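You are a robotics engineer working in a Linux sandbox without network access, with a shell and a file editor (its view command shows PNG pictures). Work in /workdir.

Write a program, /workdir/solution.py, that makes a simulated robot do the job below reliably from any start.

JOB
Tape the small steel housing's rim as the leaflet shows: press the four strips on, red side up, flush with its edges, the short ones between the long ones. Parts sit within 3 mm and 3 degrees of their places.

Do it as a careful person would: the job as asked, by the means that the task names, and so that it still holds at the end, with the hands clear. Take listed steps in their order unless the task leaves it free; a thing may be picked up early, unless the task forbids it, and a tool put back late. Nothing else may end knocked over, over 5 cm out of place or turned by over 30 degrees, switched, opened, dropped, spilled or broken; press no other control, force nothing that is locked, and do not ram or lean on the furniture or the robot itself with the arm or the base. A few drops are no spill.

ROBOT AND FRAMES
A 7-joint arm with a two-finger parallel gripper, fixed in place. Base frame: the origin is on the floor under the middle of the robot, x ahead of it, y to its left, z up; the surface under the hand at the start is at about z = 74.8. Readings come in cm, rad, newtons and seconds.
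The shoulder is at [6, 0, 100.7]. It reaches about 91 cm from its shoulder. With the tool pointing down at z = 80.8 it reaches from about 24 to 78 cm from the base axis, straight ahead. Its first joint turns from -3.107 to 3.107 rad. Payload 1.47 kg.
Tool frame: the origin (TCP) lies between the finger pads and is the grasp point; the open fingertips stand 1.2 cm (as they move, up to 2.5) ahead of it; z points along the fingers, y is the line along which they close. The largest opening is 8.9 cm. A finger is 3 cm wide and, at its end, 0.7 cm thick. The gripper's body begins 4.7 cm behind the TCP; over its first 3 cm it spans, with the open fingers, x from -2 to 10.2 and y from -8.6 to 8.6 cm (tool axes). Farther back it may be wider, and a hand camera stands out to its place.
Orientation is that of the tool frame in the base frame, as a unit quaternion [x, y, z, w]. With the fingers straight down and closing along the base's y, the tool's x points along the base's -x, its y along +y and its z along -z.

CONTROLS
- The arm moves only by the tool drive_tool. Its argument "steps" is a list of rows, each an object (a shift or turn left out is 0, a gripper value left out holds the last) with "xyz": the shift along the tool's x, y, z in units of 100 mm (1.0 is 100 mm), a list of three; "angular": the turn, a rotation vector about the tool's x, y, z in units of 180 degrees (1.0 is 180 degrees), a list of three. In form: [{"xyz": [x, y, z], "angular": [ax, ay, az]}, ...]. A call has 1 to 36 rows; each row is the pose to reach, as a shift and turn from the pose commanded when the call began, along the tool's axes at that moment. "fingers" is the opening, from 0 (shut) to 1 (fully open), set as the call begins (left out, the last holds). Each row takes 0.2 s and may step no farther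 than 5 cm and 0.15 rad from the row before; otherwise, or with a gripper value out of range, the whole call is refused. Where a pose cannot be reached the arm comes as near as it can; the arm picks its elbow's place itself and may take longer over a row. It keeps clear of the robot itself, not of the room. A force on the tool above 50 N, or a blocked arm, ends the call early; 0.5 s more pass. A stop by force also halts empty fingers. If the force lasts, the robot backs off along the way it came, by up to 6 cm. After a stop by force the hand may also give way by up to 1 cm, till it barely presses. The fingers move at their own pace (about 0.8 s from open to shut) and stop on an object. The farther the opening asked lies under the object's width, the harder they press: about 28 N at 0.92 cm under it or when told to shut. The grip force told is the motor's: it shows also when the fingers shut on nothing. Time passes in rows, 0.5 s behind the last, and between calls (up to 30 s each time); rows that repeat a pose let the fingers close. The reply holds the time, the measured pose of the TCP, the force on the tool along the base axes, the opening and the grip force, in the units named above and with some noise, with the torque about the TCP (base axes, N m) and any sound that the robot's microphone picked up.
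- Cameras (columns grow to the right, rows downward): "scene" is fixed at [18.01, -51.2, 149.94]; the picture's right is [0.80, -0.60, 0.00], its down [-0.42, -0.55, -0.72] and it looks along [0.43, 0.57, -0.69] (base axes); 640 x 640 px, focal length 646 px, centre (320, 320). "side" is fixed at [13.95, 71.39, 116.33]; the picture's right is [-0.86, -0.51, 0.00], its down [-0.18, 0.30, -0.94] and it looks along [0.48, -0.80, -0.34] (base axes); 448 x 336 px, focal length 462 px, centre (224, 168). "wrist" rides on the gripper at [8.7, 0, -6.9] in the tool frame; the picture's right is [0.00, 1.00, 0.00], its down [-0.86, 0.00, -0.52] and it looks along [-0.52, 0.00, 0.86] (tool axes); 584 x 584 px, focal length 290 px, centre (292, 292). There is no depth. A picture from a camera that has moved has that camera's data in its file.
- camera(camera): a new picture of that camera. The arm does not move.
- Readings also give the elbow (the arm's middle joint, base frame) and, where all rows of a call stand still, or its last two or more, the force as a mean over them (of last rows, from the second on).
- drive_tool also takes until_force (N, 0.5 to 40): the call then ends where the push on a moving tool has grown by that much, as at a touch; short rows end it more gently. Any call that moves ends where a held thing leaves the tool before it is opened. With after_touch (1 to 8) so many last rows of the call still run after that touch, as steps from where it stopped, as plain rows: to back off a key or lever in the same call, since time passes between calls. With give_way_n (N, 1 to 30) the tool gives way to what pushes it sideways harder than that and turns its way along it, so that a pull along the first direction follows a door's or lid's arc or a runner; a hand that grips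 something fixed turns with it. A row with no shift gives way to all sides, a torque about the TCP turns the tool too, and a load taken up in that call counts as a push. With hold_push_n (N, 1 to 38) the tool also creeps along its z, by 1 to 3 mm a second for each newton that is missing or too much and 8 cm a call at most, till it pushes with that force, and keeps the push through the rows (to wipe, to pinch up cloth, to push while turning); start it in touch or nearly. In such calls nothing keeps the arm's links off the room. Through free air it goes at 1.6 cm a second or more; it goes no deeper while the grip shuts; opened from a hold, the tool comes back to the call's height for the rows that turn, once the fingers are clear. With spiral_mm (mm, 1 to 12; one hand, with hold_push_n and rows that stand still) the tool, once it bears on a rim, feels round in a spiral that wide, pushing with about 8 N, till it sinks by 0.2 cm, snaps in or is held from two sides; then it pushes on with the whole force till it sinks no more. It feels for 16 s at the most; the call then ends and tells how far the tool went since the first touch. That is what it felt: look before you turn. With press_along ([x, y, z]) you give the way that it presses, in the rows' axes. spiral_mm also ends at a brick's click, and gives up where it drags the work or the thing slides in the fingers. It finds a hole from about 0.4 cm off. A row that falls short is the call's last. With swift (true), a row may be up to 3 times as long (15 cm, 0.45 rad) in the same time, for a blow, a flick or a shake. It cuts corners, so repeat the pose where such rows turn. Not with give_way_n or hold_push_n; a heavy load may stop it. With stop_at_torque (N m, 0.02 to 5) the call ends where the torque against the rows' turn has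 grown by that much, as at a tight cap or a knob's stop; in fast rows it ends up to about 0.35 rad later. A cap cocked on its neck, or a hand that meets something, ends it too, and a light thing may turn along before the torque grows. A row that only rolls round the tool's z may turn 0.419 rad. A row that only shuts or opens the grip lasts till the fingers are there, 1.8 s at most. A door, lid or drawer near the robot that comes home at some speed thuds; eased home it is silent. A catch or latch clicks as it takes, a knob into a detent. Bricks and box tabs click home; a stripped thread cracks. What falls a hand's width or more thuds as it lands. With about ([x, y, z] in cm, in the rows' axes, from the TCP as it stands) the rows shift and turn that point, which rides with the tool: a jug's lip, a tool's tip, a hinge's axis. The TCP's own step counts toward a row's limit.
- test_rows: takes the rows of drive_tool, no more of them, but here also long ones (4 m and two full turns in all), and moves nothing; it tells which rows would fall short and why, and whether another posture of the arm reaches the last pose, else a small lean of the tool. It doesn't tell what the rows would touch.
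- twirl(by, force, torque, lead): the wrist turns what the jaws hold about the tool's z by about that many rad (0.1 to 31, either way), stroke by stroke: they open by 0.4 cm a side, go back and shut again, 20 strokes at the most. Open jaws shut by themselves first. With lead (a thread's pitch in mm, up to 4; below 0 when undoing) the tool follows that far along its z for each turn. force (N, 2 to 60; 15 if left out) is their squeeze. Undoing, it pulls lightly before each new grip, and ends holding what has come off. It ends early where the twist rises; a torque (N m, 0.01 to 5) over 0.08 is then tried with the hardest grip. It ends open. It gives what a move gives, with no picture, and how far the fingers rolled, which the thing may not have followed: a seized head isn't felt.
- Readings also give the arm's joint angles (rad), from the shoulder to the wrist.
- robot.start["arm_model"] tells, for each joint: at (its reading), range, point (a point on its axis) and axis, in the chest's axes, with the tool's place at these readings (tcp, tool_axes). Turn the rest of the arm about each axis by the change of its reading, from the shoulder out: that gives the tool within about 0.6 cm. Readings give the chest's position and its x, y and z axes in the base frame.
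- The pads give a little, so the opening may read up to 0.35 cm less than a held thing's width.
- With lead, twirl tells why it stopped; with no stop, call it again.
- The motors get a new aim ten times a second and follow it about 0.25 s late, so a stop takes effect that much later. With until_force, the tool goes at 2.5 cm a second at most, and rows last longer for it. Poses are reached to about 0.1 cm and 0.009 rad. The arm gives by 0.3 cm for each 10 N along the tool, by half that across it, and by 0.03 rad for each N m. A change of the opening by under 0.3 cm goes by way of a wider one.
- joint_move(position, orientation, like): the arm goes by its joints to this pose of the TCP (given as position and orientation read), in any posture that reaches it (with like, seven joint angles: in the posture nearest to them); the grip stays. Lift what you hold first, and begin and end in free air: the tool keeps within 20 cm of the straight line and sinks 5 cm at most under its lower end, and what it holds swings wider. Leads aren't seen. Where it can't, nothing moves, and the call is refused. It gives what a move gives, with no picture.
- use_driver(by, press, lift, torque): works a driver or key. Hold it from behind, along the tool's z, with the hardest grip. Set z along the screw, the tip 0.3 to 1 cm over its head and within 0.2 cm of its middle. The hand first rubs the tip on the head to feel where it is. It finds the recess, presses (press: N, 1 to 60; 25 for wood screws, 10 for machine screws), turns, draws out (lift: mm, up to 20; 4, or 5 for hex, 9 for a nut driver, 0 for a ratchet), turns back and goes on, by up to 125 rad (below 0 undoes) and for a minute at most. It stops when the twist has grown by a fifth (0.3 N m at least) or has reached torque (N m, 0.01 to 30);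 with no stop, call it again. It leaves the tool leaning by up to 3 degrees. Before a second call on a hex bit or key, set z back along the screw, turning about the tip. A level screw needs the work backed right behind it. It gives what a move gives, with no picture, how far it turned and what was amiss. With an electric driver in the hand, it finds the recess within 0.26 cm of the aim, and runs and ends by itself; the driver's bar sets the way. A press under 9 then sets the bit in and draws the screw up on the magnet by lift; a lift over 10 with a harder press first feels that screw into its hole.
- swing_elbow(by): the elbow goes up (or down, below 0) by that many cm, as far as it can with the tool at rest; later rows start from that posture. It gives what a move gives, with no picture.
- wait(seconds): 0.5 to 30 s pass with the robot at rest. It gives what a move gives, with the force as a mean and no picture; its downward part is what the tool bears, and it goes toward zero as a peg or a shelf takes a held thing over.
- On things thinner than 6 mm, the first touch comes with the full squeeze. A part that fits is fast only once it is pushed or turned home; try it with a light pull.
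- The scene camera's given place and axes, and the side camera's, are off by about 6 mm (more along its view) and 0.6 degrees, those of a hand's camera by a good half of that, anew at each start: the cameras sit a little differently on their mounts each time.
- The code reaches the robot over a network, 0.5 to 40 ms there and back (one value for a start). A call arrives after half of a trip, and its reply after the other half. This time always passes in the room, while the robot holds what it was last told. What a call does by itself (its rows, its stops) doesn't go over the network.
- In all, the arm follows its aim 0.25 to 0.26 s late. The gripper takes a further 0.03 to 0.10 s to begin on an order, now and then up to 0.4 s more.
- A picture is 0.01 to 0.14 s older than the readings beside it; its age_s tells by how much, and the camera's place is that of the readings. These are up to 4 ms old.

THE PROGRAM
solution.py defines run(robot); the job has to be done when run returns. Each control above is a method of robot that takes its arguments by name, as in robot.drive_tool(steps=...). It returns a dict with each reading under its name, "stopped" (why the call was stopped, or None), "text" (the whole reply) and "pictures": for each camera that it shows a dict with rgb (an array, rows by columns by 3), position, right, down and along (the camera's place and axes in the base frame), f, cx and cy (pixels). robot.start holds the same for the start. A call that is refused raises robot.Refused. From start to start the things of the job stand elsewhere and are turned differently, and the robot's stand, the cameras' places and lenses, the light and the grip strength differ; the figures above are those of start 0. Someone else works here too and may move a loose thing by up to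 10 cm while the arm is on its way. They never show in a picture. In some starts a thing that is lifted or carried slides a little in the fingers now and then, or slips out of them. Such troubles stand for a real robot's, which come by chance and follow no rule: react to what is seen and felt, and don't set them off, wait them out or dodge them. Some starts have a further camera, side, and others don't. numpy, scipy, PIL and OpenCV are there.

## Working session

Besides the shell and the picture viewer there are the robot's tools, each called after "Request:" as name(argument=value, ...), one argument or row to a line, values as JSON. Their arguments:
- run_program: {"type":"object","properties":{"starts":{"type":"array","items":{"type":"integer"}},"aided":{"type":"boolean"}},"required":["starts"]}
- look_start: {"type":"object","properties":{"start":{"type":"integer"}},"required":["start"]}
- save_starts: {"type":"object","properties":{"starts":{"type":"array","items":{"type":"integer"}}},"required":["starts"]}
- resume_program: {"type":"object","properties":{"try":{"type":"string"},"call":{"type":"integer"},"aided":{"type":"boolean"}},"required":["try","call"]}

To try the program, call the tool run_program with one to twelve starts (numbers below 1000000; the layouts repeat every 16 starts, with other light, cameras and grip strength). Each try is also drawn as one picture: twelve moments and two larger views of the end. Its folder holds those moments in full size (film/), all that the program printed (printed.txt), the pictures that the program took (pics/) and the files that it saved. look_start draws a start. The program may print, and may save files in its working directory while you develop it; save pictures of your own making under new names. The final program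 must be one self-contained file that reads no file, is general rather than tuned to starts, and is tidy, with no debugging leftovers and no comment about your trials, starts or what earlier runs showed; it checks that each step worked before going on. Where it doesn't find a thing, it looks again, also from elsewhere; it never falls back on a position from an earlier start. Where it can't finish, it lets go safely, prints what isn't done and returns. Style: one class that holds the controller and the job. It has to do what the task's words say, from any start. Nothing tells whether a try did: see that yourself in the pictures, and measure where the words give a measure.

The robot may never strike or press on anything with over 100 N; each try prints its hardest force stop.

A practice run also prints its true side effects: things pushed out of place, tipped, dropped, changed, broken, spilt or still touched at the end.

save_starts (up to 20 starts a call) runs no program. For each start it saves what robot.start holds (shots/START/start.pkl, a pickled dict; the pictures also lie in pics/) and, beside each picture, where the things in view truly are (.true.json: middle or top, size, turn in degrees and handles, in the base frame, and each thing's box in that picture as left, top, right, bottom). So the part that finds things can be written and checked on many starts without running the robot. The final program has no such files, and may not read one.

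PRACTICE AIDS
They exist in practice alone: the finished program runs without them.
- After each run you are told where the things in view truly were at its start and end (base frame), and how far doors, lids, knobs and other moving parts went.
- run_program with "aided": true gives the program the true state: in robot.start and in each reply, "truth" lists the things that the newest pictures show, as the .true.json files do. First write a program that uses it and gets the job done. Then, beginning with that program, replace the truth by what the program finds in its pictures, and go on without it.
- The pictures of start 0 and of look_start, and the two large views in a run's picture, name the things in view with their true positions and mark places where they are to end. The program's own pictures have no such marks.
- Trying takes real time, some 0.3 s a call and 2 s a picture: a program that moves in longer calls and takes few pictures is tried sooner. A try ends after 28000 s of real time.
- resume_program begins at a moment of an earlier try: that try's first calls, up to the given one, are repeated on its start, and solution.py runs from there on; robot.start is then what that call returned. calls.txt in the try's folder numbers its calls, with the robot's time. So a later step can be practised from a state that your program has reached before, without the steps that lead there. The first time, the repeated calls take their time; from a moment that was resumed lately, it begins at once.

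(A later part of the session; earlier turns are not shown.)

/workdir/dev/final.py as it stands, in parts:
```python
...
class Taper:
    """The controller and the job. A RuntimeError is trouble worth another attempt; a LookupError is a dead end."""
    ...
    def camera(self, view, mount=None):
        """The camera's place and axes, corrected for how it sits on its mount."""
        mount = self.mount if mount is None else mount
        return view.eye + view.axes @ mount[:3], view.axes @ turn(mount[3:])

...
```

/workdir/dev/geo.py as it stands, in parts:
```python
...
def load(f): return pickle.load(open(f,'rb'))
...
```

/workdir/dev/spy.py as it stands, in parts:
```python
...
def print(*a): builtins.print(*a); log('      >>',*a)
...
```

View /workdir/dev/m098.png

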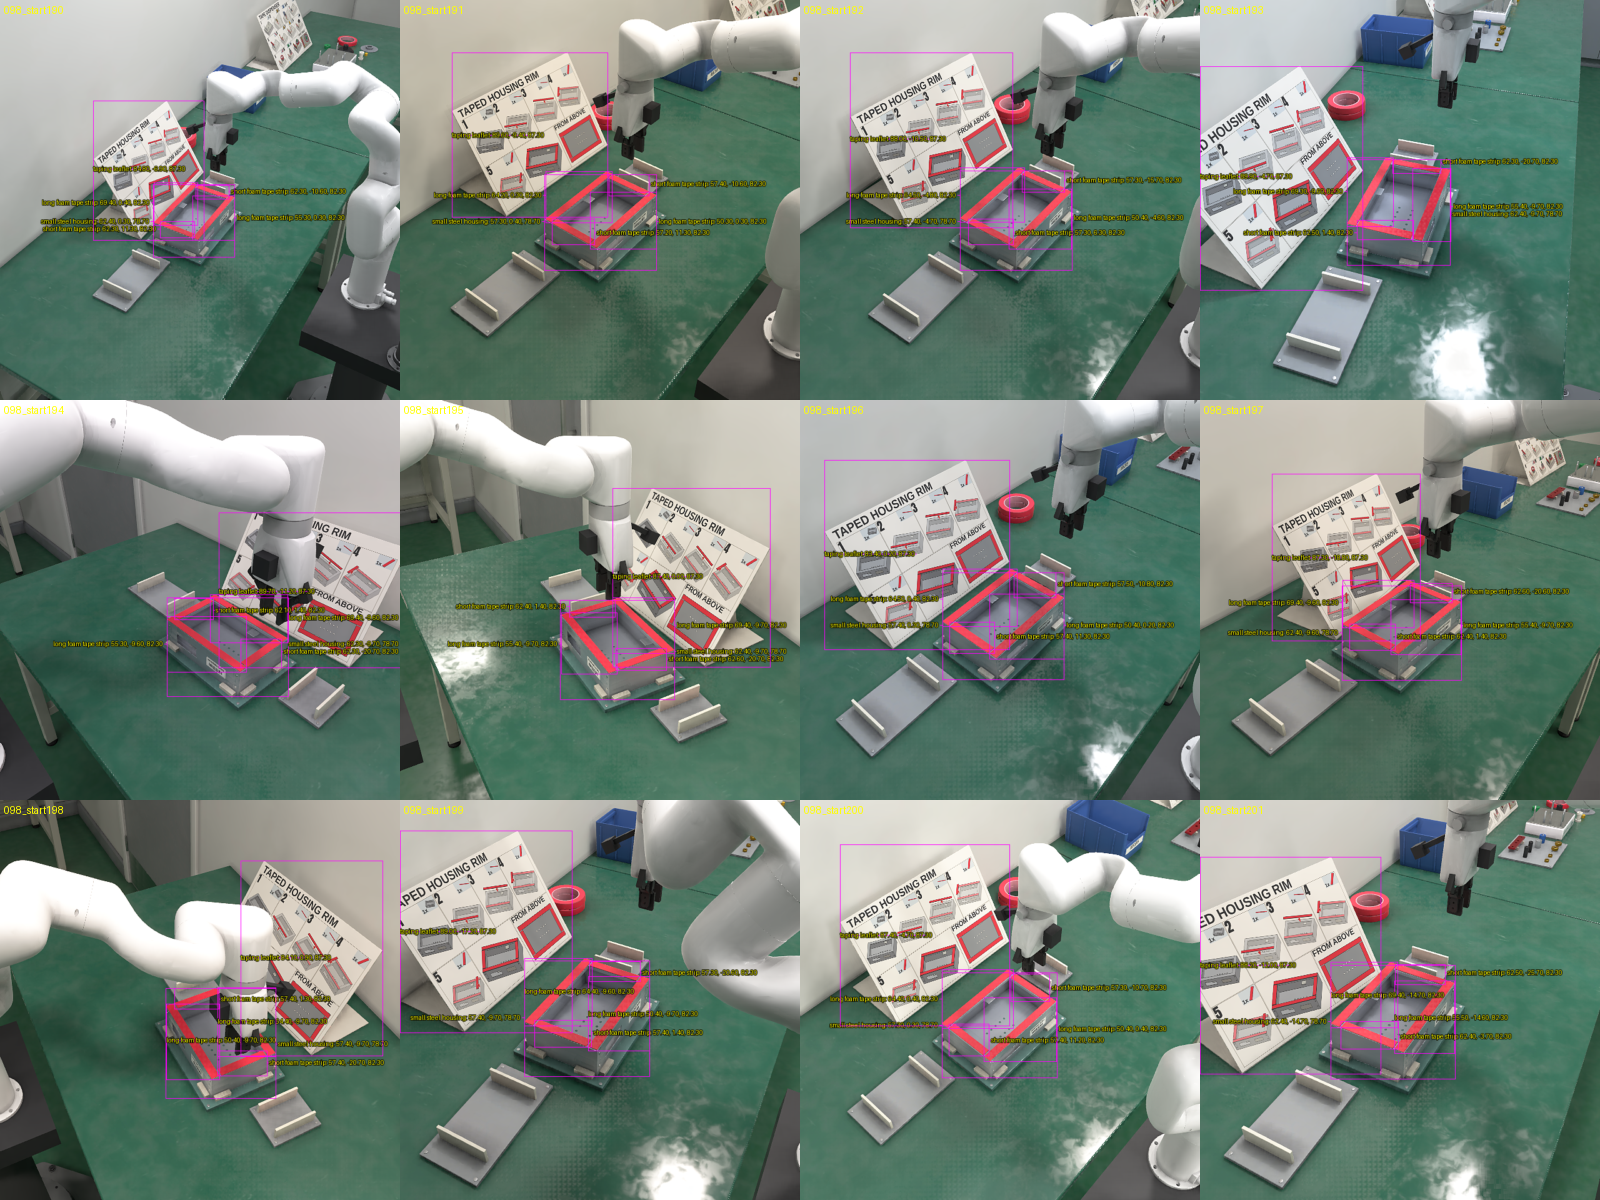

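View /workdir/runs/098_start199/film.png

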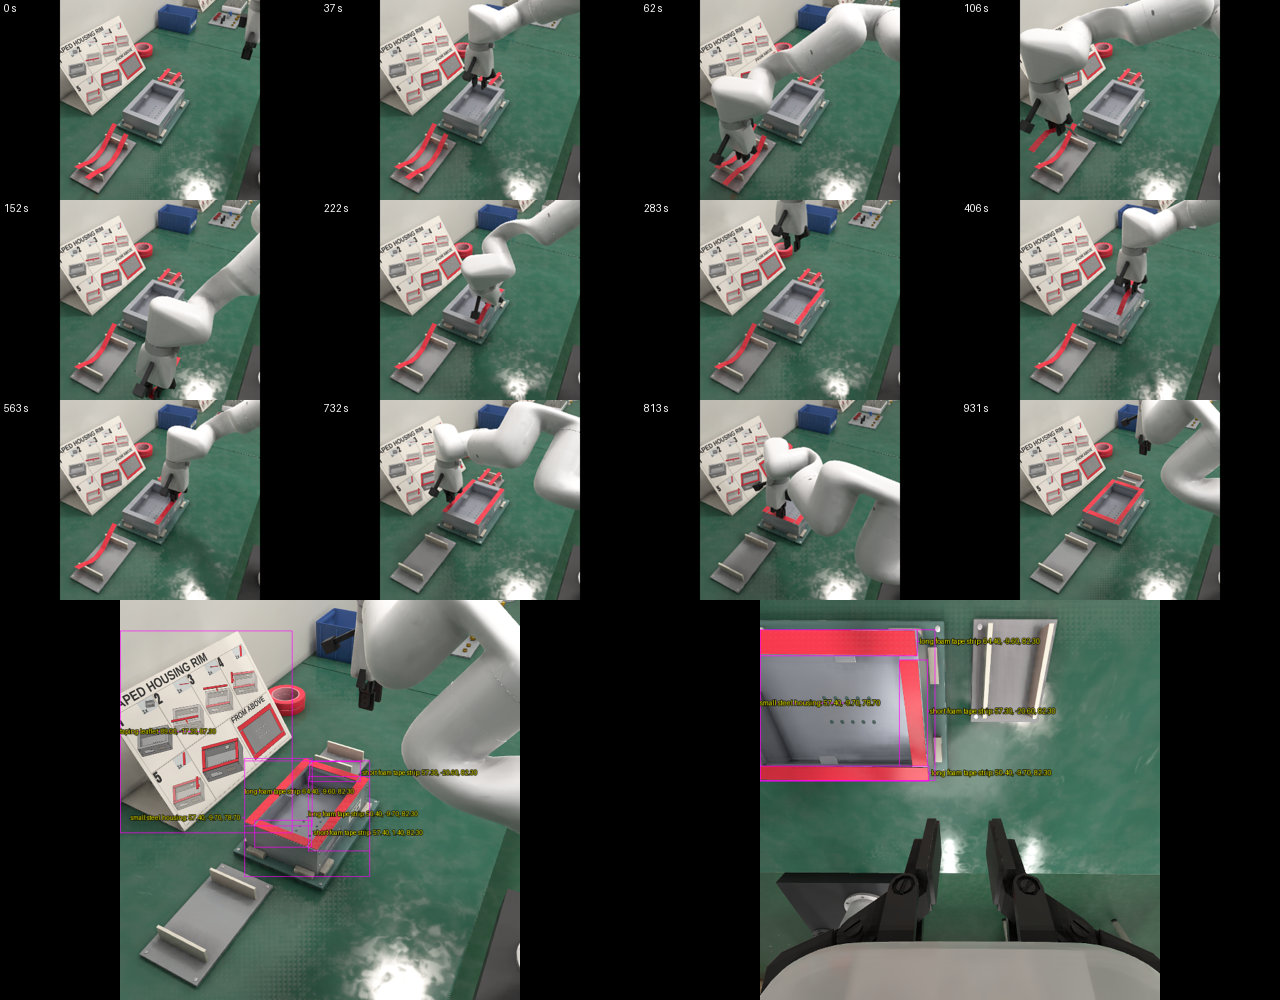

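```bash
cd /workdir && ls runs/098_start199/film; sed -n 470,569p runs/098_start199/calls.txt | tr '\n' ';'; echo; ls runs/098_start199/pics | tail -30; cat dev/spy.py
```

```text
00_0s.png
01_37s.png
02_62s.png
03_106s.png
04_152s.png
05_222s.png
06_283s.png
07_406s.png
08_563s.png
09_732s.png
10_813s.png
11_931s.png
470 819.3 s drive_tool;471 820.2 s drive_tool;472 821.7 s drive_tool;473 823.0 s drive_tool;474 824.0 s drive_tool;475 824.9 s drive_tool;476 826.2 s drive_tool;477 827.5 s drive_tool;478 828.9 s drive_tool;479 829.8 s drive_tool;480 830.7 s drive_tool;481 831.6 s drive_tool;482 833.2 s drive_tool;483 834.5 s drive_tool;484 835.4 s drive_tool;485 836.3 s drive_tool;486 837.9 s drive_tool;487 839.0 s drive_tool;488 840.3 s drive_tool;489 840.3 s camera;490 841.7 s drive_tool;491 841.7 s camera;492 843.0 s drive_tool;493 843.0 s camera;494 846.5 s drive_tool;495 846.6 s camera;496 847.7 s drive_tool;497 847.7 s camera;498 849.4 s drive_tool;499 849.4 s camera;500 850.9 s drive_tool;501 851.6 s drive_tool;502 852.4 s drive_tool;503 853.5 s drive_tool;504 854.4 s drive_tool;505 855.8 s drive_tool;506 857.2 s drive_tool;507 857.3 s camera;508 858.0 s drive_tool;509 858.0 s camera;510 859.8 s drive_tool;511 859.8 s camera;512 861.5 s drive_tool;513 862.8 s drive_tool;514 867.5 s drive_tool;515 869.1 s drive_tool;516 870.8 s drive_tool;517 871.7 s drive_tool;518 874.1 s drive_tool;519 877.4 s drive_tool;520 879.3 s drive_tool;521 880.2 s drive_tool;522 881.6 s drive_tool;523 883.1 s drive_tool;524 884.2 s drive_tool;525 885.1 s drive_tool;526 886.5 s drive_tool;527 886.5 s camera;528 887.8 s drive_tool;529 887.8 s camera;530 889.2 s drive_tool;531 889.2 s camera;532 890.9 s drive_tool;533 892.2 s drive_tool;534 893.1 s drive_tool;535 894.0 s drive_tool;536 895.6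 s drive_tool;537 896.9 s drive_tool;538 898.1 s drive_tool;539 899.0 s drive_tool;540 900.0 s drive_tool;541 901.3 s drive_tool;542 902.6 s drive_tool;543 903.7 s drive_tool;544 904.6 s drive_tool;545 905.5 s drive_tool;546 906.9 s drive_tool;547 908.2 s drive_tool;548 909.3 s drive_tool;549 910.2 s drive_tool;550 911.5 s drive_tool;551 913.1 s drive_tool;552 914.4 s drive_tool;553 915.3 s drive_tool;554 916.2 s drive_tool;555 917.2 s drive_tool;556 918.5 s drive_tool;557 919.8 s drive_tool;558 920.8 s drive_tool;559 921.7 s drive_tool;560 923.2 s drive_tool;561 924.3 s drive_tool;562 925.7 s drive_tool;563 925.7 s camera;564 927.0 s drive_tool;565 927.0 s camera;566 928.4 s drive_tool;567 928.4 s camera;568 930.3 s drive_tool;569 931.2 s drive_tool;
540_wrist.json
540_wrist.png
542_wrist.json
542_wrist.png
544_wrist.json
544_wrist.png
546_wrist.json
546_wrist.png
548_wrist.json
548_wrist.png
550_wrist.json
550_wrist.png
559_wrist.json
559_wrist.png
561_wrist.json
561_wrist.png
563_wrist.json
563_wrist.png
579_wrist.json
579_wrist.png
581_wrist.json
581_wrist.png
583_wrist.json
583_wrist.png
616_wrist.json
616_wrist.png
618_wrist.json
618_wrist.png
620_wrist.json
620_wrist.png


import pickle, time, builtins
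LIMIT=1400
def print(*a): builtins.print(*a); log('      >>',*a)
def log(*a): builtins.print(*a,file=open('log.txt','a'))
np.set_printoptions(precision=2,suppress=True,linewidth=200)
class Spy:
    def __init__(s,r): s.r=r; s.Refused=r.Refused; s.start=r.start; s.truth=r.start.get('truth'); s.t=0; s.n=0
    def __getattr__(s,n):
        f=getattr(s.r,n)
        def g(**k):
            d=f(**k); s.n+=1; s.t=d.get('time_s',s.t)
            if n=='camera': s.truth=d.get('truth')
            open('replies.txt','a').write(f'--- {s.n} {n} {str(k)[:150]}\n'+d['text']+'\n')
            if 'out of reach' in d['text']: log('   !! reach',s.n,d['position'])
            if s.n>LIMIT: raise SystemError('dev limit')
            if d.get('stopped') and 'as much as was asked' not in d['stopped'] and 'row 2: the held' not in d['stopped']: log('   !!',s.n,s.t,d['stopped'][:70],d['position'])
            return d
        return g
class Dev(Taper):
    def say(s,*a): log(f'[{s.robot.n} {s.robot.t:.0f}s]',*a)
    def true(s,key,near):
        ts=[t for t in s.robot.truth or [] if key in t['name']]
        return min(ts,key=lambda t:np.linalg.norm(np.array(t['centre'][:2])-near[:2])) if ts else None
    def inhand(s,tag):
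        if s.robot.truth is None: return
        s.snap(); t=s.true('strip',s.position)
        if t: s.say('  hand',tag,'rel',np.array(t['centre'])-s.position+[0,0,TIP],t['yaw'],t['tilt'],np.array(t['foot_top_z'])-s.position[2]+TIP,s.reply['width'],s.reply['gripper_force'])
    def find_housing(s,*a):
        Taper.find_housing(s,*a); s.say('housing',s.housing[:3],np.degrees(s.housing[3]).round(2),s.mount[:3])
    def look(s,*a,**k):
        v=Taper.look(s,*a,**k); s.lastviews=v; return v
    def find_red(s,views,spot):
        S=Taper.find_red(s,views,spot)
        s.dump('f',views,spot)
        s.say('find at',s.local(spot),[(x.length,round(float(x.match),2),round(float(x.share),2)) for x in S]); return S
    def dump(s,tag,views,spot):
        pickle.dump(dict(views=[{k:v for k,v in vars(v).items() if k not in('core','redness','colour')} for v in views],spot=spot,housing=s.housing,mount=s.mount,lens=(s.lens,s.lens_axes),taped=[vars(p) for p in s.taped],truth=s.robot.truth),open(f'{tag}_{s.robot.n:03d}.pkl','wb'))
    def find_strip(s,length):
        x=Taper.find_strip(s,length); s.say('strip',s.local(x.shape[:3]),np.degrees(x.shape[3:]).round(0)); return x
    def pick(s,strip,place=None):
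        h=Taper.pick(s,strip,place or s.places[0])
        if h is None: return
        s.say('picked arcs',h.arcs[[0,-1]],'depth',TIP-h.points[[0,-1],2],'head',np.degrees(s.heading(s.axes)).round(0),s.reply['width'],s.reply['gripper_force']); return h
    def settle(s,p,R,slack=.06):
        n=s.robot.n; Taper.settle(s,p,R,slack)
        if slack<.1: s.say('  settled',s.robot.n-n,s.position-p,np.degrees(Rotation.from_matrix(s.axes@R.T).as_rotvec())); s.inhand('low')
    def follow(s,poses,**k):
        return Taper.follow(s,poses,**k)
    def let_go(s):
        if s.carrying:
            s.say('DROP at',s.local(s.position),'holding',s.holding()); s.robot.camera(camera='scene')
            for t in s.robot.truth or []:
                if 'strip' in t['name'] and np.linalg.norm(np.array(t['centre'])[:2]-s.position[:2])<16: s.say('    ',t['name'][:5],s.local(np.array(t['centre'])),t['yaw'],t['tilt'],t['foot_top_z'])
        Taper.let_go(s)
    def rel(s,place):
        t=s.true('strip',place.centre); h=s.true('housing',place.centre)
        if t and h: return (np.array(t['centre'])-h['centre']-(place.centre-s.housing[:3]))[:2],t['yaw'],t['foot_top_z'],h['centre'][:2]
    def fit_strip(s,*a,**k):
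        s.fit=Taper.fit_strip(s,*a,**k); return s.fit
    def inspect(s,place):
        r=Taper.inspect(s,place); s.dump('i',s.lastviews,place.centre); s.seen=((s.chain(s.fit)[0]-place.centre)@turn(place.heading*UP),s.fit.match); n=s.seen[0]; R=turn(place.heading*UP); e=R@np.r_[(n[0,0]+n[-1,0])/2,n[:,1].mean(),0]
        s.say('INSPECT',place.name,np.round(r,2),'H',s.housing[:2],np.degrees(s.housing[3]).round(2),'seen',e[:2],'yaw',np.degrees((n[-1,1]-n[0,1])/place.length).round(1),'top',n[:,2].max().round(2),'m',round(s.seen[1],2),'true',s.rel(place)); return r
    def shut(s,*a,**k):
        r=Taper.shut(s,*a,**k)
        if k: s.say('  nip',r,s.reply['width'],s.local(s.corner(s.position,s.axes)),s.reply['force'])
        return r
    def topple(s,strip):
        s.say('  nip: topple',strip.face); Taper.topple(s,strip); s.inhand('toppled')
    def plan_nip(s,strip,place):
        n=Taper.plan_nip(s,strip,place); s.say('  plan nip',s.local(n.joint),'sign',n.sign,'lean',round(n.lean,2),'WHOLE' if n.whole else '','turn over' if strip.face[2]<0 else ''); return n
    def press(s,place):
        r=Taper.press(s,place); s.say('  felt',round(r,2)); return r
    def peel(s,strip,place):
        s.say('  peel','SHIFT' if s.nearly_on(strip,place) else ''); h=Taper.peel(s,strip,place); s.robot.camera(camera='scene'); t=s.true('strip',s.position); t and s.say('  peeled',s.local(np.array(t['centre'])),t['yaw'],t['foot_top_z']); return h
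def run(robot):
    h=Dev(Spy(robot)); h.run()
    if h.robot.truth:
        h.look(h.housing[:3],0,26,[0.])
        for p in h.taped: h.say('END',p.name,h.rel(p))
def resumed(robot,f,cls=None):
    r=Spy(robot); r.start=dict(r.start,pictures=dict(wrist=dict(rgb=np.zeros((4,4,3)),position=[0,0,0],right=[1,0,0],down=[0,1,0],along=[0,0,1],f=1,cx=0,cy=0)))
    h=(cls or Dev)(r); d=pickle.load(open('/workdir/runs/'+f,'rb')); h.lens,h.lens_axes=d.get('lens',(np.array([8.67,0,-6.94]),turn(np.radians([-24.39,-24.42,87.59])))); h.housing=d['housing']; h.mount=d['mount']; h.mark_out(); h.taped=h.places[:len(d['taped'])]
    for p,q in zip(h.taped,d['taped']): p.outline=q.get('outline')
    h.spot=d['spot']; return h
def fresh(robot,cls=None):
    r=Spy(robot); a=robot.camera(camera='scene'); b=robot.camera(camera='wrist')
    r.start=dict(robot.wait(seconds=.5),pictures=dict(scene=a['pictures']['scene'],wrist=b['pictures']['wrist']))
    h=(cls or Dev)(r); h.fingers(OPEN); h.find_housing(); return h
```

```bash
cd /workdir && cat > solution.py <<'E'
def run(robot):
    print(robot.start['text'])
    print({k: v for k, v in robot.start.items() if k not in ('pictures', 'text', 'truth', 'arm_model')})
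    robot.camera(camera='scene')
    try:
        robot.camera(camera='side')
    except Exception as e:
        print(e)
E
python3 - <<'E'
import pickle,glob
f=sorted(glob.glob('/workdir/shots/*/start.pkl'))[0]
d=pickle.load(open(f,'rb'))
print(f,{k:v for k,v in d.items() if k not in('pictures','text')})
E
ls runs/097_start179; grep -h "^elbow" runs/097_start179/replies.txt | head -3
```

```text
/workdir/shots/0/start.pkl {'stopped': None, 'time_s': 0.0, 'position': [45.44, 8.82, 102.21], 'orientation': [0.0, 1.0, 0.0, 0.0], 'force': [0.2, -0.6, 0.8], 'moment': [0.02, 0.01, 0.03], 'width': 8.88, 'gripper_force': 0.0, 'joint angles': [0.96, -0.321, -0.649, 2.138, -0.201, 1.269, -2.747], 'elbow': [5.55, -6.13, 129.6], 'chest position': [-0.01, -0.0, 100.7], 'chest axes': [[1.0, 0.0004, 0.0], [-0.0004, 1.0, 0.0], [0.0, 0.0, 1.0]], 'arm_model': {'at': [0.95941, -0.32184, -0.64979, 2.1375, -0.20141, 1.26938, -2.74645], 'range': [[-3.05433, 3.05433], [-2.02458, 2.05949], [-3.05433, 3.05433], [-0.05236, 3.15905], [-3.05433, 3.05433], [-1.65806, 3.10669], [-3.05433, 3.05433]], 'point': [[6.0, 0.0, 0.0], [6.0, 0.0, 0.0], [0.68, -7.59, 27.8], [5.56, -6.16, 29.12], [38.42, 5.87, 26.2], [38.42, 5.87, 26.2], [45.43, 8.8, 16.5]], 'axis': [[0.0, 0.0, 1.0], [-0.8189, 0.574, 0.0], [-0.1815, -0.259, 0.9487], [-0.3225, 0.927, 0.1913], [0.8812, 0.3679, -0.2969], [-0.3851, 0.9229, 0.0003], [-0.0001, 0.0003, -1.0]], 'slides': [False, False, False, False, False, False, False], 'tcp': [45.43, 8.8, 1.52], 'tool_axes': [[-1.0, -0.0002, 0.0001], [-0.0002, 1.0, 0.0003], [-0.0001, 0.0003, -1.0]]}}
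calls.txt
f_033.pkl
f_115.pkl
f_194.pkl
f_258.pkl
film
film.png
i_063.pkl
i_109.pkl
i_142.pkl
i_188.pkl
i_216.pkl
i_252.pkl
i_279.pkl
i_315.pkl
log.txt
pics
printed.txt
replies.txt
solution.py
elbow: [3.61, -13.74, 127.2]
elbow: [19.64, -2.41, 126.93]
elbow: [16.18, -1.95, 128.56]
```

Request:
resume_program(
  try="098_start199",
  call=501,
)

```text
start 199: the program ran to its end; ended at 852 s after 2 calls; force stops 1, the hardest at 50 N; side effects: none; picture: runs/099_start199/film.png
truly, at the start (base frame, cm): long foam tape strip middle [58.9, 20.1, 77.7], turned -90.0 degrees; long foam tape strip middle [64.9, 18.5, 77.7], turned -90.0 degrees; short foam tape strip middle [58.8, -32.5, 78.1], turned -91.0 degrees; short foam tape strip middle [64.8, -32.9, 78.1], turned -89.0 degrees; small steel housing middle [57.3, -9.7, 78.7], turned -90.0 degrees
truly, at the end (base frame, cm): long foam tape strip middle [50.4, -9.7, 82.3], turned -90.0 degrees; long foam tape strip middle [64.4, -9.6, 82.3], turned -90.0 degrees; short foam tape strip middle [57.4, 1.4, 82.3], turned -180.0 degrees; short foam tape strip middle [64.8, -32.9, 78.1], turned -89.0 degrees; small steel housing middle [57.4, -9.7, 78.7], turned -90.0 degrees; taping leaflet middle [89.0, -17.2, 87.3], turned -93.0 degrees; tape roll middle [88.8, -52.0, 77.0], turned -40.0 degrees; tape roll middle [88.8, -51.7, 75.0], turned -90.0 degrees
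time_s: 851.6
position: [66.42, -31.89, 88.7]
orientation: [0.717, -0.696, 0.015, -0.013]
force: [-0.1, 0.1, 0.5]
moment: [-0.03, -0.04, 0.0]
width: 2.99
gripper_force: 0.0
joint angles: [-3.06, -1.311, 1.62, 1.011, 1.356, 1.642, 0.609]
elbow: [34.74, -2.76, 108.04]
out of reach, approached as far as the arm can: row 1 (row 1: joint 1 at its end (1 is at the shoulder); short by 0.5 cm and 0.017 rad)
joints allow a turn about the tool's z of: [2.443, -3.665]
chest position: [0.01, -0.0, 100.69]
chest axes: [[1.0, 0.0, 0.0], [0.0, 1.0, 0.0], [0.0, 0.0, 1.0]]
stops so far: 1, the hardest at 50 N
{'stopped': None, 'time_s': 851.6, 'position': [66.42, -31.89, 88.7], 'orientation': [0.717, -0.696, 0.015, -0.013], 'force': [-0.1, 0.1, 0.5], 'moment': [-0.03, -0.04, 0.0], 'width': 2.99, 'gripper_force': 0.0, 'joint angles': [-3.06, -1.311, 1.62, 1.011, 1.356, 1.642, 0.609], 'elbow': [34.74, -2.76, 108.04], 'out of reach, approached as far as the arm can': 'row 1 (row 1: joint 1 at its end (1 is at the shoulder); short by 0.5 cm and 0.017 rad)', "joints allow a turn about the tool's z of": [2.443, -3.665], 'chest position': [0.01, -0.0, 100.69], 'chest axes': [[1.0, 0.0, 0.0], [0.0, 1.0, 0.0], [0.0, 0.0, 1.0]], 'stops so far': '1, the hardest at 50 N'}
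```

```bash
cd /workdir && cat > dev/drift.py <<'E'
import sys,re,numpy as np
for d in sys.argv[1:]:
    try: t=open(d+'/replies.txt').read()
    except Exception: continue
    J=np.array([eval(x) for x in re.findall(r'joint angles: (\[.*?\])',t)]); E=np.array([eval(x) for x in re.findall(r'elbow: (\[.*?\])',t)])
    st=re.findall(r'stops so far: (.*)',t)
    print(d,len(J),'elbow z min',E[:,2].min(),'j1',J[:,0].min(),J[:,0].max(),'j3',J[:,2].min(),J[:,2].max(),'j5',J[:,4].min(),J[:,4].max(),'j7',J[:,6].min(),J[:,6].max(),'reach',t.count('out of reach'),st[-1:] )
E
python3 dev/drift.py runs/09[4-7]_* | tail -50
cat > dev/light.py <<'E'


class Spy:
    def __init__(s,r): s.r=r; s.Refused=r.Refused; s.start=r.start; s.n=0
    def __getattr__(s,n):
        f=getattr(s.r,n)
        def g(**k):
            import sys
            d=f(**k); s.n+=1; fr=sys._getframe(1); names=[]
            while fr and len(names)<8: names.append(fr.f_code.co_name); fr=fr.f_back
            open('replies.txt','a').write(f'--- {s.n} {n} {"<".join(names)} {str({a:b for a,b in k.items() if a!="steps"})[:150]}\n'+d['text']+'\n')
            return d
        return g
def run(robot):
    Taper(Spy(robot)).run()
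E
cat dev/final.py dev/light.py > solution.py
```

```text
runs/094_start129 257 elbow z min 110.88 j1 -0.778 0.723 j3 -0.26 0.471 j5 -0.41 0.311 j7 -2.375 1.466 reach 0 []
runs/094_start137 258 elbow z min 110.24 j1 -0.89 0.319 j3 -0.248 0.457 j5 -0.403 0.086 j7 -2.347 2.314 reach 0 []
runs/094_start140 264 elbow z min 114.48 j1 -0.709 0.553 j3 -0.339 0.503 j5 -0.326 0.234 j7 -2.539 1.482 reach 0 []
runs/094_start141 251 elbow z min 116.75 j1 -0.686 0.721 j3 -0.248 0.672 j5 -0.506 0.225 j7 -2.421 1.676 reach 0 []
runs/094_start142 252 elbow z min 110.99 j1 -0.696 0.569 j3 -0.141 0.585 j5 -0.571 0.175 j7 -2.08 2.524 reach 0 []
runs/094_start143 440 elbow z min 107.74 j1 -1.475 0.644 j3 -0.375 1.827 j5 -1.141 0.916 j7 -2.459 3.065 reach 0 []
runs/094_start144 255 elbow z min 114.7 j1 -0.789 1.246 j3 -0.654 0.712 j5 -0.398 0.281 j7 -2.381 1.583 reach 0 []
runs/094_start145 257 elbow z min 110.73 j1 -1.716 0.536 j3 -0.332 0.997 j5 -0.433 0.614 j7 -2.295 2.271 reach 0 []
runs/094_start146 292 elbow z min 110.53 j1 -0.635 0.691 j3 -0.424 0.278 j5 -0.424 0.475 j7 -2.416 1.398 reach 0 []
runs/094_start147 263 elbow z min 110.52 j1 -0.616 1.147 j3 -0.768 0.298 j5 -0.564 0.494 j7 -2.677 1.473 reach 0 []
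runs/094_start148 274 elbow z min 116.4 j1 -0.627 1.454 j3 -0.777 0.541 j5 -0.553 0.26 j7 -2.337 1.658 reach 0 []
runs/094_start149 254 elbow z min 110.89 j1 -0.789 0.775 j3 -0.197 0.489 j5 -0.464 0.274 j7 -2.416 1.398 reach 0 []
runs/097_start164 331 elbow z min 116.6 j1 -1.133 0.621 j3 -0.283 0.948 j5 -0.576 0.396 j7 -2.21 2.679 reach 0 []
runs/097_start172 311 elbow z min 113.66 j1 -1.196 0.759 j3 -0.351 0.901 j5 -0.447 0.37 j7 -2.482 1.414 reach 0 []
runs/097_start174 270 elbow z min 111.37 j1 -0.489 1.457 j3 -0.855 0.419 j5 -0.538 0.283 j7 -2.457 1.653 reach 0 []
runs/097_start175 503 elbow z min 116.46 j1 -1.791 0.67 j3 -0.286 1.262 j5 -0.6 0.848 j7 -2.145 2.562 reach 0 []
runs/097_start176 274 elbow z min 115.05 j1 -0.93 0.562 j3 -0.323 0.761 j5 -0.363 0.298 j7 -2.236 2.527 reach 0 []
runs/097_start177 268 elbow z min 110.6 j1 -0.585 1.525 j3 -1.072 0.279 j5 -0.611 0.513 j7 -2.473 1.396 reach 0 []
runs/097_start178 268 elbow z min 110.69 j1 -0.632 1.56 j3 -1.225 0.288 j5 -0.559 0.463 j7 -2.66 1.457 reach 0 []
runs/097_start179 269 elbow z min 111.0 j1 -0.789 1.189 j3 -0.592 0.499 j5 -0.445 0.278 j7 -2.47 1.396 reach 0 []
runs/097_start182 258 elbow z min 114.33 j1 -0.991 1.105 j3 -0.508 0.756 j5 -0.386 0.29 j7 -2.496 1.426 reach 0 []
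runs/097_start185 265 elbow z min 110.14 j1 -0.829 1.674 j3 -1.18 0.401 j5 -0.963 0.086 j7 -2.634 1.4 reach 0 []
runs/097_start186 268 elbow z min 110.9 j1 -0.517 1.484 j3 -0.826 0.466 j5 -0.552 0.251 j7 -2.339 1.655 reach 0 []
runs/097_start189 340 elbow z min 116.69 j1 -1.803 1.187 j3 -0.522 1.925 j5 -0.524 0.787 j7 -2.407 3.033 reach 0 []
```

Request:
run_program(
  starts=[199],
  aided=true,
)

```text
start 199: the program ran to its end; ended at 700 s after 445 calls; force stops 0; side effects: none; picture: runs/100_start199/film.png
truly, at the start (base frame, cm): long foam tape strip middle [58.9, 20.1, 77.7], turned -90.0 degrees; long foam tape strip middle [64.9, 18.5, 77.7], turned -90.0 degrees; short foam tape strip middle [58.8, -32.5, 78.1], turned -91.0 degrees; short foam tape strip middle [64.8, -32.9, 78.1], turned -89.0 degrees; small steel housing middle [57.3, -9.7, 78.7], turned -90.0 degrees
truly, at the end (base frame, cm): long foam tape strip middle [50.5, -9.7, 82.3], turned -91.0 degrees; long foam tape strip middle [64.5, -9.8, 82.3], turned -90.0 degrees; short foam tape strip middle [57.4, 1.3, 82.3], turned -180.0 degrees; short foam tape strip middle [57.4, -20.8, 82.3], turned 0.0 degrees; small steel housing middle [57.4, -9.8, 78.7], turned -90.0 degrees; taping leaflet middle [89.0, -17.2, 87.3], turned -93.0 degrees
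near long strip: the strip slipped out of the fingers; trying again
near long strip: it is not flush with the rim; laying it again
near long strip: it is not flush with the rim; laying it again
far long strip: the strip slipped out of the fingers; trying again
far long strip: the strip slipped out of the fingers; trying again
far long strip: it is not flush with the rim; laying it again
all four strips are on
```

```bash
cd /workdir && python3 dev/drift.py runs/100_*; for f in $(grep -l "stops so far" runs/0[6-9]*/replies.txt 2>/dev/null); do echo $f; grep -m1 -B16 "stops so far" $f | grep -E "^---|stopped|position:|stops so" | cut -c1-230; done | tail -40
python3 - <<'E'
L=[l.split() for l in open('/workdir/runs/098_start199/calls.txt')]
t=0;o=''
for l in L:
    d=float(l[1])-t;t=float(l[1])
    o+= f'[C{l[0]}@{t:.0f}]\n' if l[3]=='camera' else f'{d:.1f} '
import re
print(re.sub(r'\]\n(\S+ \[C)',r'] \1',o))
E
```

```text
runs/100_start199 373 elbow z min 113.33 j1 -1.443 0.45 j3 -0.209 1.295 j5 -0.606 0.51 j7 -2.272 2.248 reach 0 []
runs/063_start13/replies.txt
chest position: [0.01, 0.0, 100.72]
--- 68 drive_tool {'steps': [{'xyz': [-0.0030551694720798413, 0.17453247474997616, 0.012810747147104845], 'angular': [0.0005837025121701915, -0.0007781022134742975, -0.
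position: [38.32, -13.89, 84.9]
chest position: [0.01, -0.01, 100.72]
stops so far: 1, the hardest at 50 N
runs/063_start3/replies.txt
chest position: [0.0, -0.01, 100.71]
--- 67 drive_tool {'steps': [{'xyz': [0.003462094738715165, 0.17023762404232196, 0.016027928281886105], 'angular': [-0.000612934218316548, 0.00015690162919259815, -0.00
position: [43.13, -23.84, 84.7]
chest position: [0.0, -0.02, 100.71]
stops so far: 1, the hardest at 50 N
runs/089_start102/replies.txt
chest position: [0.01, -0.01, 100.7]
--- 38 drive_tool {'steps': [{'xyz': [0.00012597128458638381, 0.00012597128458638381, 0.029686965468382242], 'angular': [0.0, 0.0, 0.0]}, {'xyz': [0.0002519425691727676
position: [43.23, -9.63, 78.15]
chest position: [0.01, -0.01, 100.7]
stops so far: 1, the hardest at 50 N
2.2 4.0 1.1 [C4@7] 4.5 [C6@12] 2.1 [C8@14] 1.9 [C10@16] 3.5 [C12@20] 2.1 [C14@22]
1.5 1.9 1.1 3.1 1.3 1.1 1.5 3.5 [C23@37] 2.0 [C25@39] 1.9 [C27@41] 3.9 [C29@44] 1.7 [C31@46] 1.8 [C33@48]
2.5 1.5 4.8 1.2 1.7 2.3 1.3 1.5 1.4 1.1 1.9 [C45@69] 1.8 [C47@71] 1.7 [C49@73]
2.5 1.6 4.9 1.2 1.5 7.7 7.7 3.0 1.7 1.3 3.6 1.3 1.5 1.3 1.4 [C65@115] 1.7 [C67@117] 1.8 [C69@118]
3.1 1.9 2.4 1.2 2.0 7.7 7.8 7.7 7.7 3.5 1.1 1.0 1.5 1.6 1.3 1.7 1.3 2.0 [C88@175] 1.5 [C90@176] 1.6 [C92@178]
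2.2 1.5 5.4 1.0 1.7 1.2 7.7 7.7 2.5 1.8 1.3 3.7 3.6 0.9 0.9 0.9 1.6 1.5 1.1 0.9 2.0 [C114@229] 1.5 [C116@231] 1.6 [C118@232] 1.0 [C120@233] 1.5 [C122@235] 1.5 [C124@236]
2.4 0.9 4.7 1.7 7.7 7.8 2.7 3.7 1.5 0.9 0.9 1.3 1.6 1.1 0.9 2.0 [C141@278] 1.5 [C143@280] 1.7 [C145@281] 1.3 [C147@283] 1.6 [C149@284] 1.5 [C151@286]
2.4 1.0 3.7 1.7 7.8 7.7 2.9 3.7 1.0 0.9 0.9 0.9 1.4 1.5 1.1 0.9 2.0 [C169@327] 1.7 [C171@329] 1.7 [C173@331] 1.2 [C175@332] 1.6 [C177@334] 1.5 [C179@335]
2.4 0.9 3.7 1.7 7.8 7.7 2.7 3.7 1.0 0.9 1.5 1.5 1.2 0.9 1.9 [C195@375] 1.6 [C197@376] 1.5 [C199@378] 1.1 [C201@379] 1.5 [C203@380] 1.6 [C205@382]
2.4 0.9 3.7 1.9 7.8 7.7 2.7 3.9 0.9 0.9 1.4 1.5 1.1 0.9 2.0 [C221@422] 1.7 [C223@423] 1.6 [C225@425] 1.3 [C227@426] 1.6 [C229@428] 1.5 [C231@429]
2.3 0.9 4.0 1.7 7.7 7.7 2.8 3.7 0.9 1.5 1.6 1.1 0.9 1.9 [C246@468] 1.6 [C248@470] 1.5 [C250@471] 1.0 [C252@472] 1.5 [C254@474] 1.6 [C256@476]
2.6 0.9 3.1 1.8 7.7 7.7 7.7 7.8 5.5 1.3 1.5 1.2 0.9 2.1 [C271@527] 1.6 [C273@529] 1.7 [C275@531]
1.7 2.1 0.9 0.9 1.6 1.2 1.3 0.9 1.2 1.5 1.3 0.9 1.2 1.3 1.3 1.0 0.9 1.2 1.5 1.3 1.3 1.0 1.7 1.5 1.3 1.0 1.0 1.1 1.5 1.3 1.0 1.1 1.5 1.3 1.4 0.9 0.9 1.5 1.2 2.1 [C316@582] 1.7 [C318@583] 1.5 [C320@585] 3.1 [C322@588] 1.6 [C324@590] 1.6 [C326@591]
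2.5 1.6 4.6 1.2 1.7 1.7 2.2 1.3 1.5 1.4 1.7 [C338@613] 1.9 [C340@614] 2.1 [C342@617]
2.4 1.5 0.9 4.7 1.2 1.7 7.7 7.8 2.9 2.4 1.6 1.5 1.1 1.7 [C357@656] 1.8 [C359@658] 2.1 [C361@660]
2.4 1.4 5.5 1.7 7.8 7.7 2.7 1.7 1.1 3.4 3.5 0.9 1.4 1.5 1.1 0.9 1.9 [C379@706] 1.7 [C381@708] 1.6 [C383@710]
1.6 2.1 1.0 0.9 1.3 1.3 1.2 1.0 1.1 1.3 1.3 1.1 1.0 1.1 1.5 1.3 1.1 0.9 1.1 1.3 1.4 0.9 0.9 1.7 1.6 1.3 1.0 1.0 1.1 1.3 1.4 0.9 0.9 1.1 1.5 1.4 0.9 0.9 1.6 1.1 2.1 [C425@760] 1.7 [C427@762] 1.7 [C429@764] 2.3 [C431@766] 1.6 [C433@768] 1.7 [C435@769]
2.6 1.3 4.7 1.6 1.7 1.1 2.7 4.1 2.6 1.9 0.9 1.0 1.3 1.5 1.1 1.0 1.3 [C453@802] 1.3 [C455@803] 1.3 [C457@804]
1.5 1.5 0.9 1.0 1.3 1.3 1.1 0.9 1.0 1.3 1.3 0.9 1.0 0.9 1.5 1.3 1.0 0.9 1.3 1.3 1.4 0.9 0.9 0.9 1.6 1.3 0.9 0.9 1.6 1.1 1.3 [C489@840] 1.4 [C491@842] 1.3 [C493@843] 3.5 [C495@847] 1.1 [C497@848] 1.7 [C499@849]
1.5 0.7 0.8 1.1 0.9 1.4 1.4 [C507@857] 0.7 [C509@858] 1.8 [C511@860]
1.7 1.3 4.7 1.6 1.7 0.9 2.4 3.3 1.9 0.9 1.4 1.5 1.1 0.9 1.4 [C527@886] 1.3 [C529@888] 1.4 [C531@889]
1.7 1.3 0.9 0.9 1.6 1.3 1.2 0.9 1.0 1.3 1.3 1.1 0.9 0.9 1.4 1.3 1.1 0.9 1.3 1.6 1.3 0.9 0.9 1.0 1.3 1.3 1.0 0.9 1.5 1.1 1.4 [C563@926] 1.3 [C565@927] 1.4 [C567@928]
1.9 0.9 
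```

```bash
cd /workdir && python3 - <<'E'
import re,numpy as np
t=open('runs/100_start199/replies.txt').read().split('--- ')[1:]
p=0
rows=[]
for b in t:
    h=b.split('\n')[0]; m=re.search(r'time_s: (\S+)',b); f=re.search(r'\nforce: (\[.*?\])',b)
    if not(m and f): continue
    T=float(m[1]); F=np.linalg.norm(eval(f[1]))
    rows.append((F,h[:110],round(T-p,1))); p=T
for r in sorted(rows,reverse=True)[:45]: print(r)
E
```

```text
(np.float64(21.575217264259475), "272 drive_tool command<bear<press<tape<run<run<<module><_run_code {'hold_push_n': 20.0, 'give_way_n': 2.0}", 1.3)
(np.float64(20.463137589333655), "156 drive_tool command<bear<press<tape<run<run<<module><_run_code {'hold_push_n': 20.0, 'give_way_n': 2.0}", 1.3)
(np.float64(19.90226117806718), "151 drive_tool command<bear<press<tape<run<run<<module><_run_code {'hold_push_n': 20.0, 'give_way_n': 2.0}", 1.4)
(np.float64(19.577793542685036), "428 drive_tool command<bear<press<tape<run<run<<module><_run_code {'hold_push_n': 20.0, 'give_way_n': 2.0}", 1.3)
(np.float64(19.560674834984606), "346 drive_tool command<bear<press<tape<run<run<<module><_run_code {'hold_push_n': 20.0, 'give_way_n': 2.0}", 1.3)
(np.float64(19.399484529234275), "423 drive_tool command<bear<press<tape<run<run<<module><_run_code {'hold_push_n': 20.0, 'give_way_n': 2.0}", 1.3)
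(np.float64(19.313466804279336), "302 drive_tool command<bear<press<tape<run<run<<module><_run_code {'hold_push_n': 20.0, 'give_way_n': 2.0}", 1.3)
(np.float64(19.12406860477132), "418 drive_tool command<bear<press<tape<run<run<<module><_run_code {'hold_push_n': 20.0, 'give_way_n': 2.0}", 1.3)
(np.float64(19.015782918407538), "292 drive_tool command<bear<press<tape<run<run<<module><_run_code {'hold_push_n': 20.0, 'give_way_n': 2.0}", 1.4)
(np.float64(18.940168953839876), "146 drive_tool command<bear<press<tape<run<run<<module><_run_code {'hold_push_n': 20.0, 'give_way_n': 2.0}", 1.4)
(np.float64(18.925115587493778), "141 drive_tool command<bear<press<tape<run<run<<module><_run_code {'hold_push_n': 20.0, 'give_way_n': 2.0}", 1.3)
(np.float64(18.800797855410288), "287 drive_tool command<bear<press<tape<run<run<<module><_run_code {'hold_push_n': 20.0, 'give_way_n': 2.0}", 1.3)
(np.float64(18.726985876002576), "161 drive_tool command<bear<press<tape<run<run<<module><_run_code {'hold_push_n': 20.0, 'give_way_n': 2.0}", 1.3)
(np.float64(18.70267360566398), "366 drive_tool command<bear<press<tape<run<run<<module><_run_code {'hold_push_n': 20.0, 'give_way_n': 2.0}", 1.3)
(np.float64(18.66413673331826), "136 drive_tool command<bear<press<tape<run<run<<module><_run_code {'hold_push_n': 20.0, 'give_way_n': 2.0}", 1.3)
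(np.float64(18.406792224611), "277 drive_tool command<bear<press<tape<run<run<<module><_run_code {'hold_push_n': 20.0, 'give_way_n': 2.0}", 1.3)
(np.float64(18.220318328723017), "413 drive_tool command<bear<press<tape<run<run<<module><_run_code {'hold_push_n': 20.0, 'give_way_n': 2.0}", 1.3)
(np.float64(18.15626613596529), "361 drive_tool command<bear<press<tape<run<run<<module><_run_code {'hold_push_n': 20.0, 'give_way_n': 2.0}", 1.3)
(np.float64(18.03385704723202), "356 drive_tool command<bear<press<tape<run<run<<module><_run_code {'hold_push_n': 20.0, 'give_way_n': 2.0}", 1.4)
(np.float64(18.025814822082246), "282 drive_tool command<bear<press<tape<run<run<<module><_run_code {'hold_push_n': 20.0, 'give_way_n': 2.0}", 1.4)
(np.float64(17.650779019635365), "351 drive_tool command<bear<press<tape<run<run<<module><_run_code {'hold_push_n': 20.0, 'give_way_n': 2.0}", 1.3)
(np.float64(17.368362041367057), "166 drive_tool command<bear<press<tape<run<run<<module><_run_code {'hold_push_n': 20.0, 'give_way_n': 2.0}", 1.4)
(np.float64(17.00999706055236), "297 drive_tool command<bear<press<tape<run<run<<module><_run_code {'hold_push_n': 20.0, 'give_way_n': 2.0}", 1.3)
(np.float64(16.966437457521835), "433 drive_tool command<bear<press<tape<run<run<<module><_run_code {'hold_push_n': 20.0, 'give_way_n': 2.0}", 1.3)
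(np.float64(2.947880594596735), "255 drive_tool command<follow<peel<pick<lay<tape<run<run {'until_force': 5.0}", 5.8)
(np.float64(2.6551836094703507), '92 drive_tool command<follow<move<travel<settle<carry<lay<tape {}', 1.0)
(np.float64(2.638181191654584), '118 drive_tool command<follow<move<travel<settle<peel<pick<lay {}', 0.9)
(np.float64(2.32163735324878), '64 drive_tool command<follow<move<travel<carry<lay<tape<run {}', 1.0)
(np.float64(2.238302928559939), '120 drive_tool command<follow<move<travel<settle<peel<pick<lay {}', 1.0)
(np.float64(2.085665361461421), "18 drive_tool command<follow<move<touch<feel_rim<find_housing<run<run {'until_force': 3.0}", 3.0)
(np.float64(2.04939015319192), "114 drive_tool command<follow<draw<peel<pick<lay<tape<run {'until_force': 5.0}", 7.7)
(np.float64(1.8055470085267789), '119 drive_tool command<follow<move<travel<settle<peel<pick<lay {}', 0.9)
(np.float64(1.7832554500127007), "252 drive_tool command<follow<draw<peel<pick<lay<tape<run {'until_force': 5.0}", 7.8)
(np.float64(1.5937377450509227), '304 drive_tool command<follow<move<travel<press<tape<run<run {}', 1.0)
(np.float64(1.5811388300841898), "36 drive_tool command<follow<move<touch<pick<lay<tape<run {'until_force': 3.0}", 4.7)
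(np.float64(1.5652475842498528), "115 drive_tool command<follow<draw<peel<pick<lay<tape<run {'until_force': 5.0}", 7.7)
(np.float64(1.5394804318340654), '88 drive_tool command<follow<carry<lay<tape<run<run<<module> {}', 4.0)
(np.float64(1.5264337522473748), "131 drive_tool command<fingers<press<tape<run<run<<module><_run_code {'fingers': 0.056179775280898875}", 1.6)
(np.float64(1.5033296378372907), '270 drive_tool command<follow<move<travel<press<tape<run<run {}', 0.9)
(np.float64(1.4966629547095767), "117 drive_tool command<follow<peel<pick<lay<tape<run<run {'until_force': 5.0}", 5.5)
(np.float64(1.4798648586948742), "225 drive_tool command<follow<draw<pick<lay<tape<run<run {'until_force': 5.0}", 2.7)
(np.float64(1.4730919862656235), "223 drive_tool command<follow<draw<pick<lay<tape<run<run {'until_force': 5.0}", 8.2)
(np.float64(1.4560219778561034), '377 drive_tool command<follow<move<look<find_strip<lay<tape<run {}', 3.5)
(np.float64(1.445683229480096), '383 drive_tool command<follow<move<travel<approach<pick<lay<tape {}', 2.0)
(np.float64(1.4352700094407325), "386 drive_tool command<shut<pick<lay<tape<run<run<<module> {'fingers': 0.16292134831460672}", 1.5)
```

```bash
cd /workdir && cat > solution.py <<'E'
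def run(robot):
    print(robot.start['text'])
E
cat dev/off.py dev/t_re.py
```

```text
"""Offline: rebuild views from a try's saved pictures."""
import sys,json,glob,importlib.util,numpy as np,cv2
from types import SimpleNamespace as NS
np.set_printoptions(precision=3,suppress=True,linewidth=200)
def load(path='/workdir/dev/final.py'):
    sp=importlib.util.spec_from_file_location('fin',path); m=importlib.util.module_from_spec(sp); sp.loader.exec_module(m); return m
def pic(f):
    d=json.load(open(f[:-4]+'.json')); d['rgb']=cv2.imread(f)[...,::-1].copy(); return d
def taper(F,run):
    w=pic(run+'/pics/000_wrist.png')
    axes=np.column_stack([w['right'],w['down'],w['along']]); la=F.turn(np.radians([-24.39,-24.42,87.59]))
    R=axes@la.T; p=np.array(w['position'])-R@[8.67,0,-6.94]
    start=dict(position=p,orientation=F.Rotation.from_matrix(R).as_quat(),pictures=dict(wrist=w,scene=pic(run+'/pics/000_scene.png')))
    return F.Taper(NS(start=start))
def view(F,h,f):
    w=pic(f); axes=np.column_stack([w['right'],w['down'],w['along']]); R=axes@h.lens_axes.T
    h.position,h.axes=np.array(w['position'])-R@h.lens,R
    return h.view(w)
def wrists(run): return sorted(glob.glob(run+'/pics/*_wrist.png'),key=lambda f:int(f.split('/')[-1].split('_')[0]))[1:]
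def draw(h,v,pts,col=(0,255,0),im=None):
    im=v.rgb[...,::-1].copy() if im is None else im
    for p in h.project(v,pts): cv2.circle(im,tuple(np.round(p*8).astype(int)),8,col,-1,shift=3)
    return im
from off import *
F=load(); run=sys.argv[1]; h=taper(F,run); W=wrists(run)
def cal(W):
    h.mount=np.zeros(6); V=[view(F,h,f) for f in W[:9]]
    c=h.spot_housing(V[0]); c[3]-=np.pi*(c[3]>0)
    g,m=h.fit_housing(V[:1],c,(1.,.6,.3)); g0=g
    for z in (None,82.2):
        g,m=h.fit_housing(V,g0,(.9,.5,.25,.12,.1),z); E=[h.trace(v,v.colour,h.placed(h.rim_outline(),g),.1) for v in V]
        print('cal',g,round(m,2),h.mount,np.round([h.agreement([e]) for e in E],2))
    h.housing=g; h.mark_out()
cal(W)
num=lambda f:int(f.split('/')[-1].split('_')[0])
groups=[]
for f in W[9:]:
    if groups and num(f)-num(groups[-1][-1])<=2: groups[-1].append(f)
    else: groups.append([f])
for gr in groups:
    V=[view(F,h,f) for f in gr[:2]]
    if len(gr) in (2,5,8):
        e=np.mean([v.eye+v.axes[:,2]*0 for v in V],0)
        def aim(v):
            return v.eye-(v.eye[2]-82.2)*(F.UP+.21*F.upright(h.heading(v.tool[1]))[:,0])
        a=np.mean([aim(v) for v in V],0); k=int(np.argmin([np.linalg.norm(p.centre-a) for p in h.places])); place=h.places[k]
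        if np.linalg.norm(place.centre-a)>6: print([num(f) for f in gr],'elsewhere'); continue
        h.taped=h.places[:k]
        h.look=lambda *a,**k:V; h.find_housing=lambda *a:print('LOST')
        r=h.inspect(place)
        s=h.fit_strip(V,h.straight(place.length,place.centre+.2*F.UP,place.heading),(1.3,.7,.3,.15))
        n=(h.chain(s)[0]-place.centre)@F.turn(place.heading*F.UP)
        print([num(f) for f in gr[:2]],place.name,np.round(r,2),'x',n[:,0].mean().round(2),'y',n[:,1].round(2)[[0,-1]],'z',n[:,2].round(2),round(s.match,2),h.housing[:2],np.degrees(h.housing[3]).round(2),s.shape[:2])
    else: print([num(f) for f in gr])
```

Request:
resume_program(
  try="098_start199",
  call=260,
)

```text
start 199: the program ran to its end; ended at 484 s after 0 calls; force stops 0; side effects: rim long is still touched; picture: runs/101_start199/film.png
truly, at the start (base frame, cm): long foam tape strip middle [58.9, 20.1, 77.7], turned -90.0 degrees; long foam tape strip middle [64.9, 18.5, 77.7], turned -90.0 degrees; short foam tape strip middle [58.8, -32.5, 78.1], turned -91.0 degrees; short foam tape strip middle [64.8, -32.9, 78.1], turned -89.0 degrees; small steel housing middle [57.3, -9.7, 78.7], turned -90.0 degrees
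truly, at the end (base frame, cm): long foam tape strip middle [50.3, -9.7, 82.7], turned -90.0 degrees; long foam tape strip middle [64.9, 18.5, 77.7], turned -90.0 degrees; short foam tape strip middle [58.8, -32.5, 78.1], turned -91.0 degrees; short foam tape strip middle [64.8, -32.9, 78.1], turned -89.0 degrees; small steel housing middle [57.4, -9.7, 78.7], turned -90.0 degrees; taping leaflet middle [89.0, -17.2, 87.3], turned -93.0 degrees
time_s: 484.0
position: [50.34, 0.3, 85.02]
orientation: [0.702, 0.7, 0.089, -0.093]
force: [-0.1, 0.3, 0.6]
mean force: [-0.38, 0.22, 0.05]
moment: [0.0, 0.0, 0.01]
width: 1.89
gripper_force: 28.0
joint angles: [-1.478, 0.703, 1.457, 2.262, -0.579, 0.892, -1.225]
elbow: [13.14, -18.79, 122.58]
joints allow a turn about the tool's z of: [4.887, -2.094]
chest position: [0.01, -0.0, 100.69]
chest axes: [[1.0, 0.0, 0.0], [0.0, 1.0, 0.0], [0.0, 0.0, 1.0]]
```

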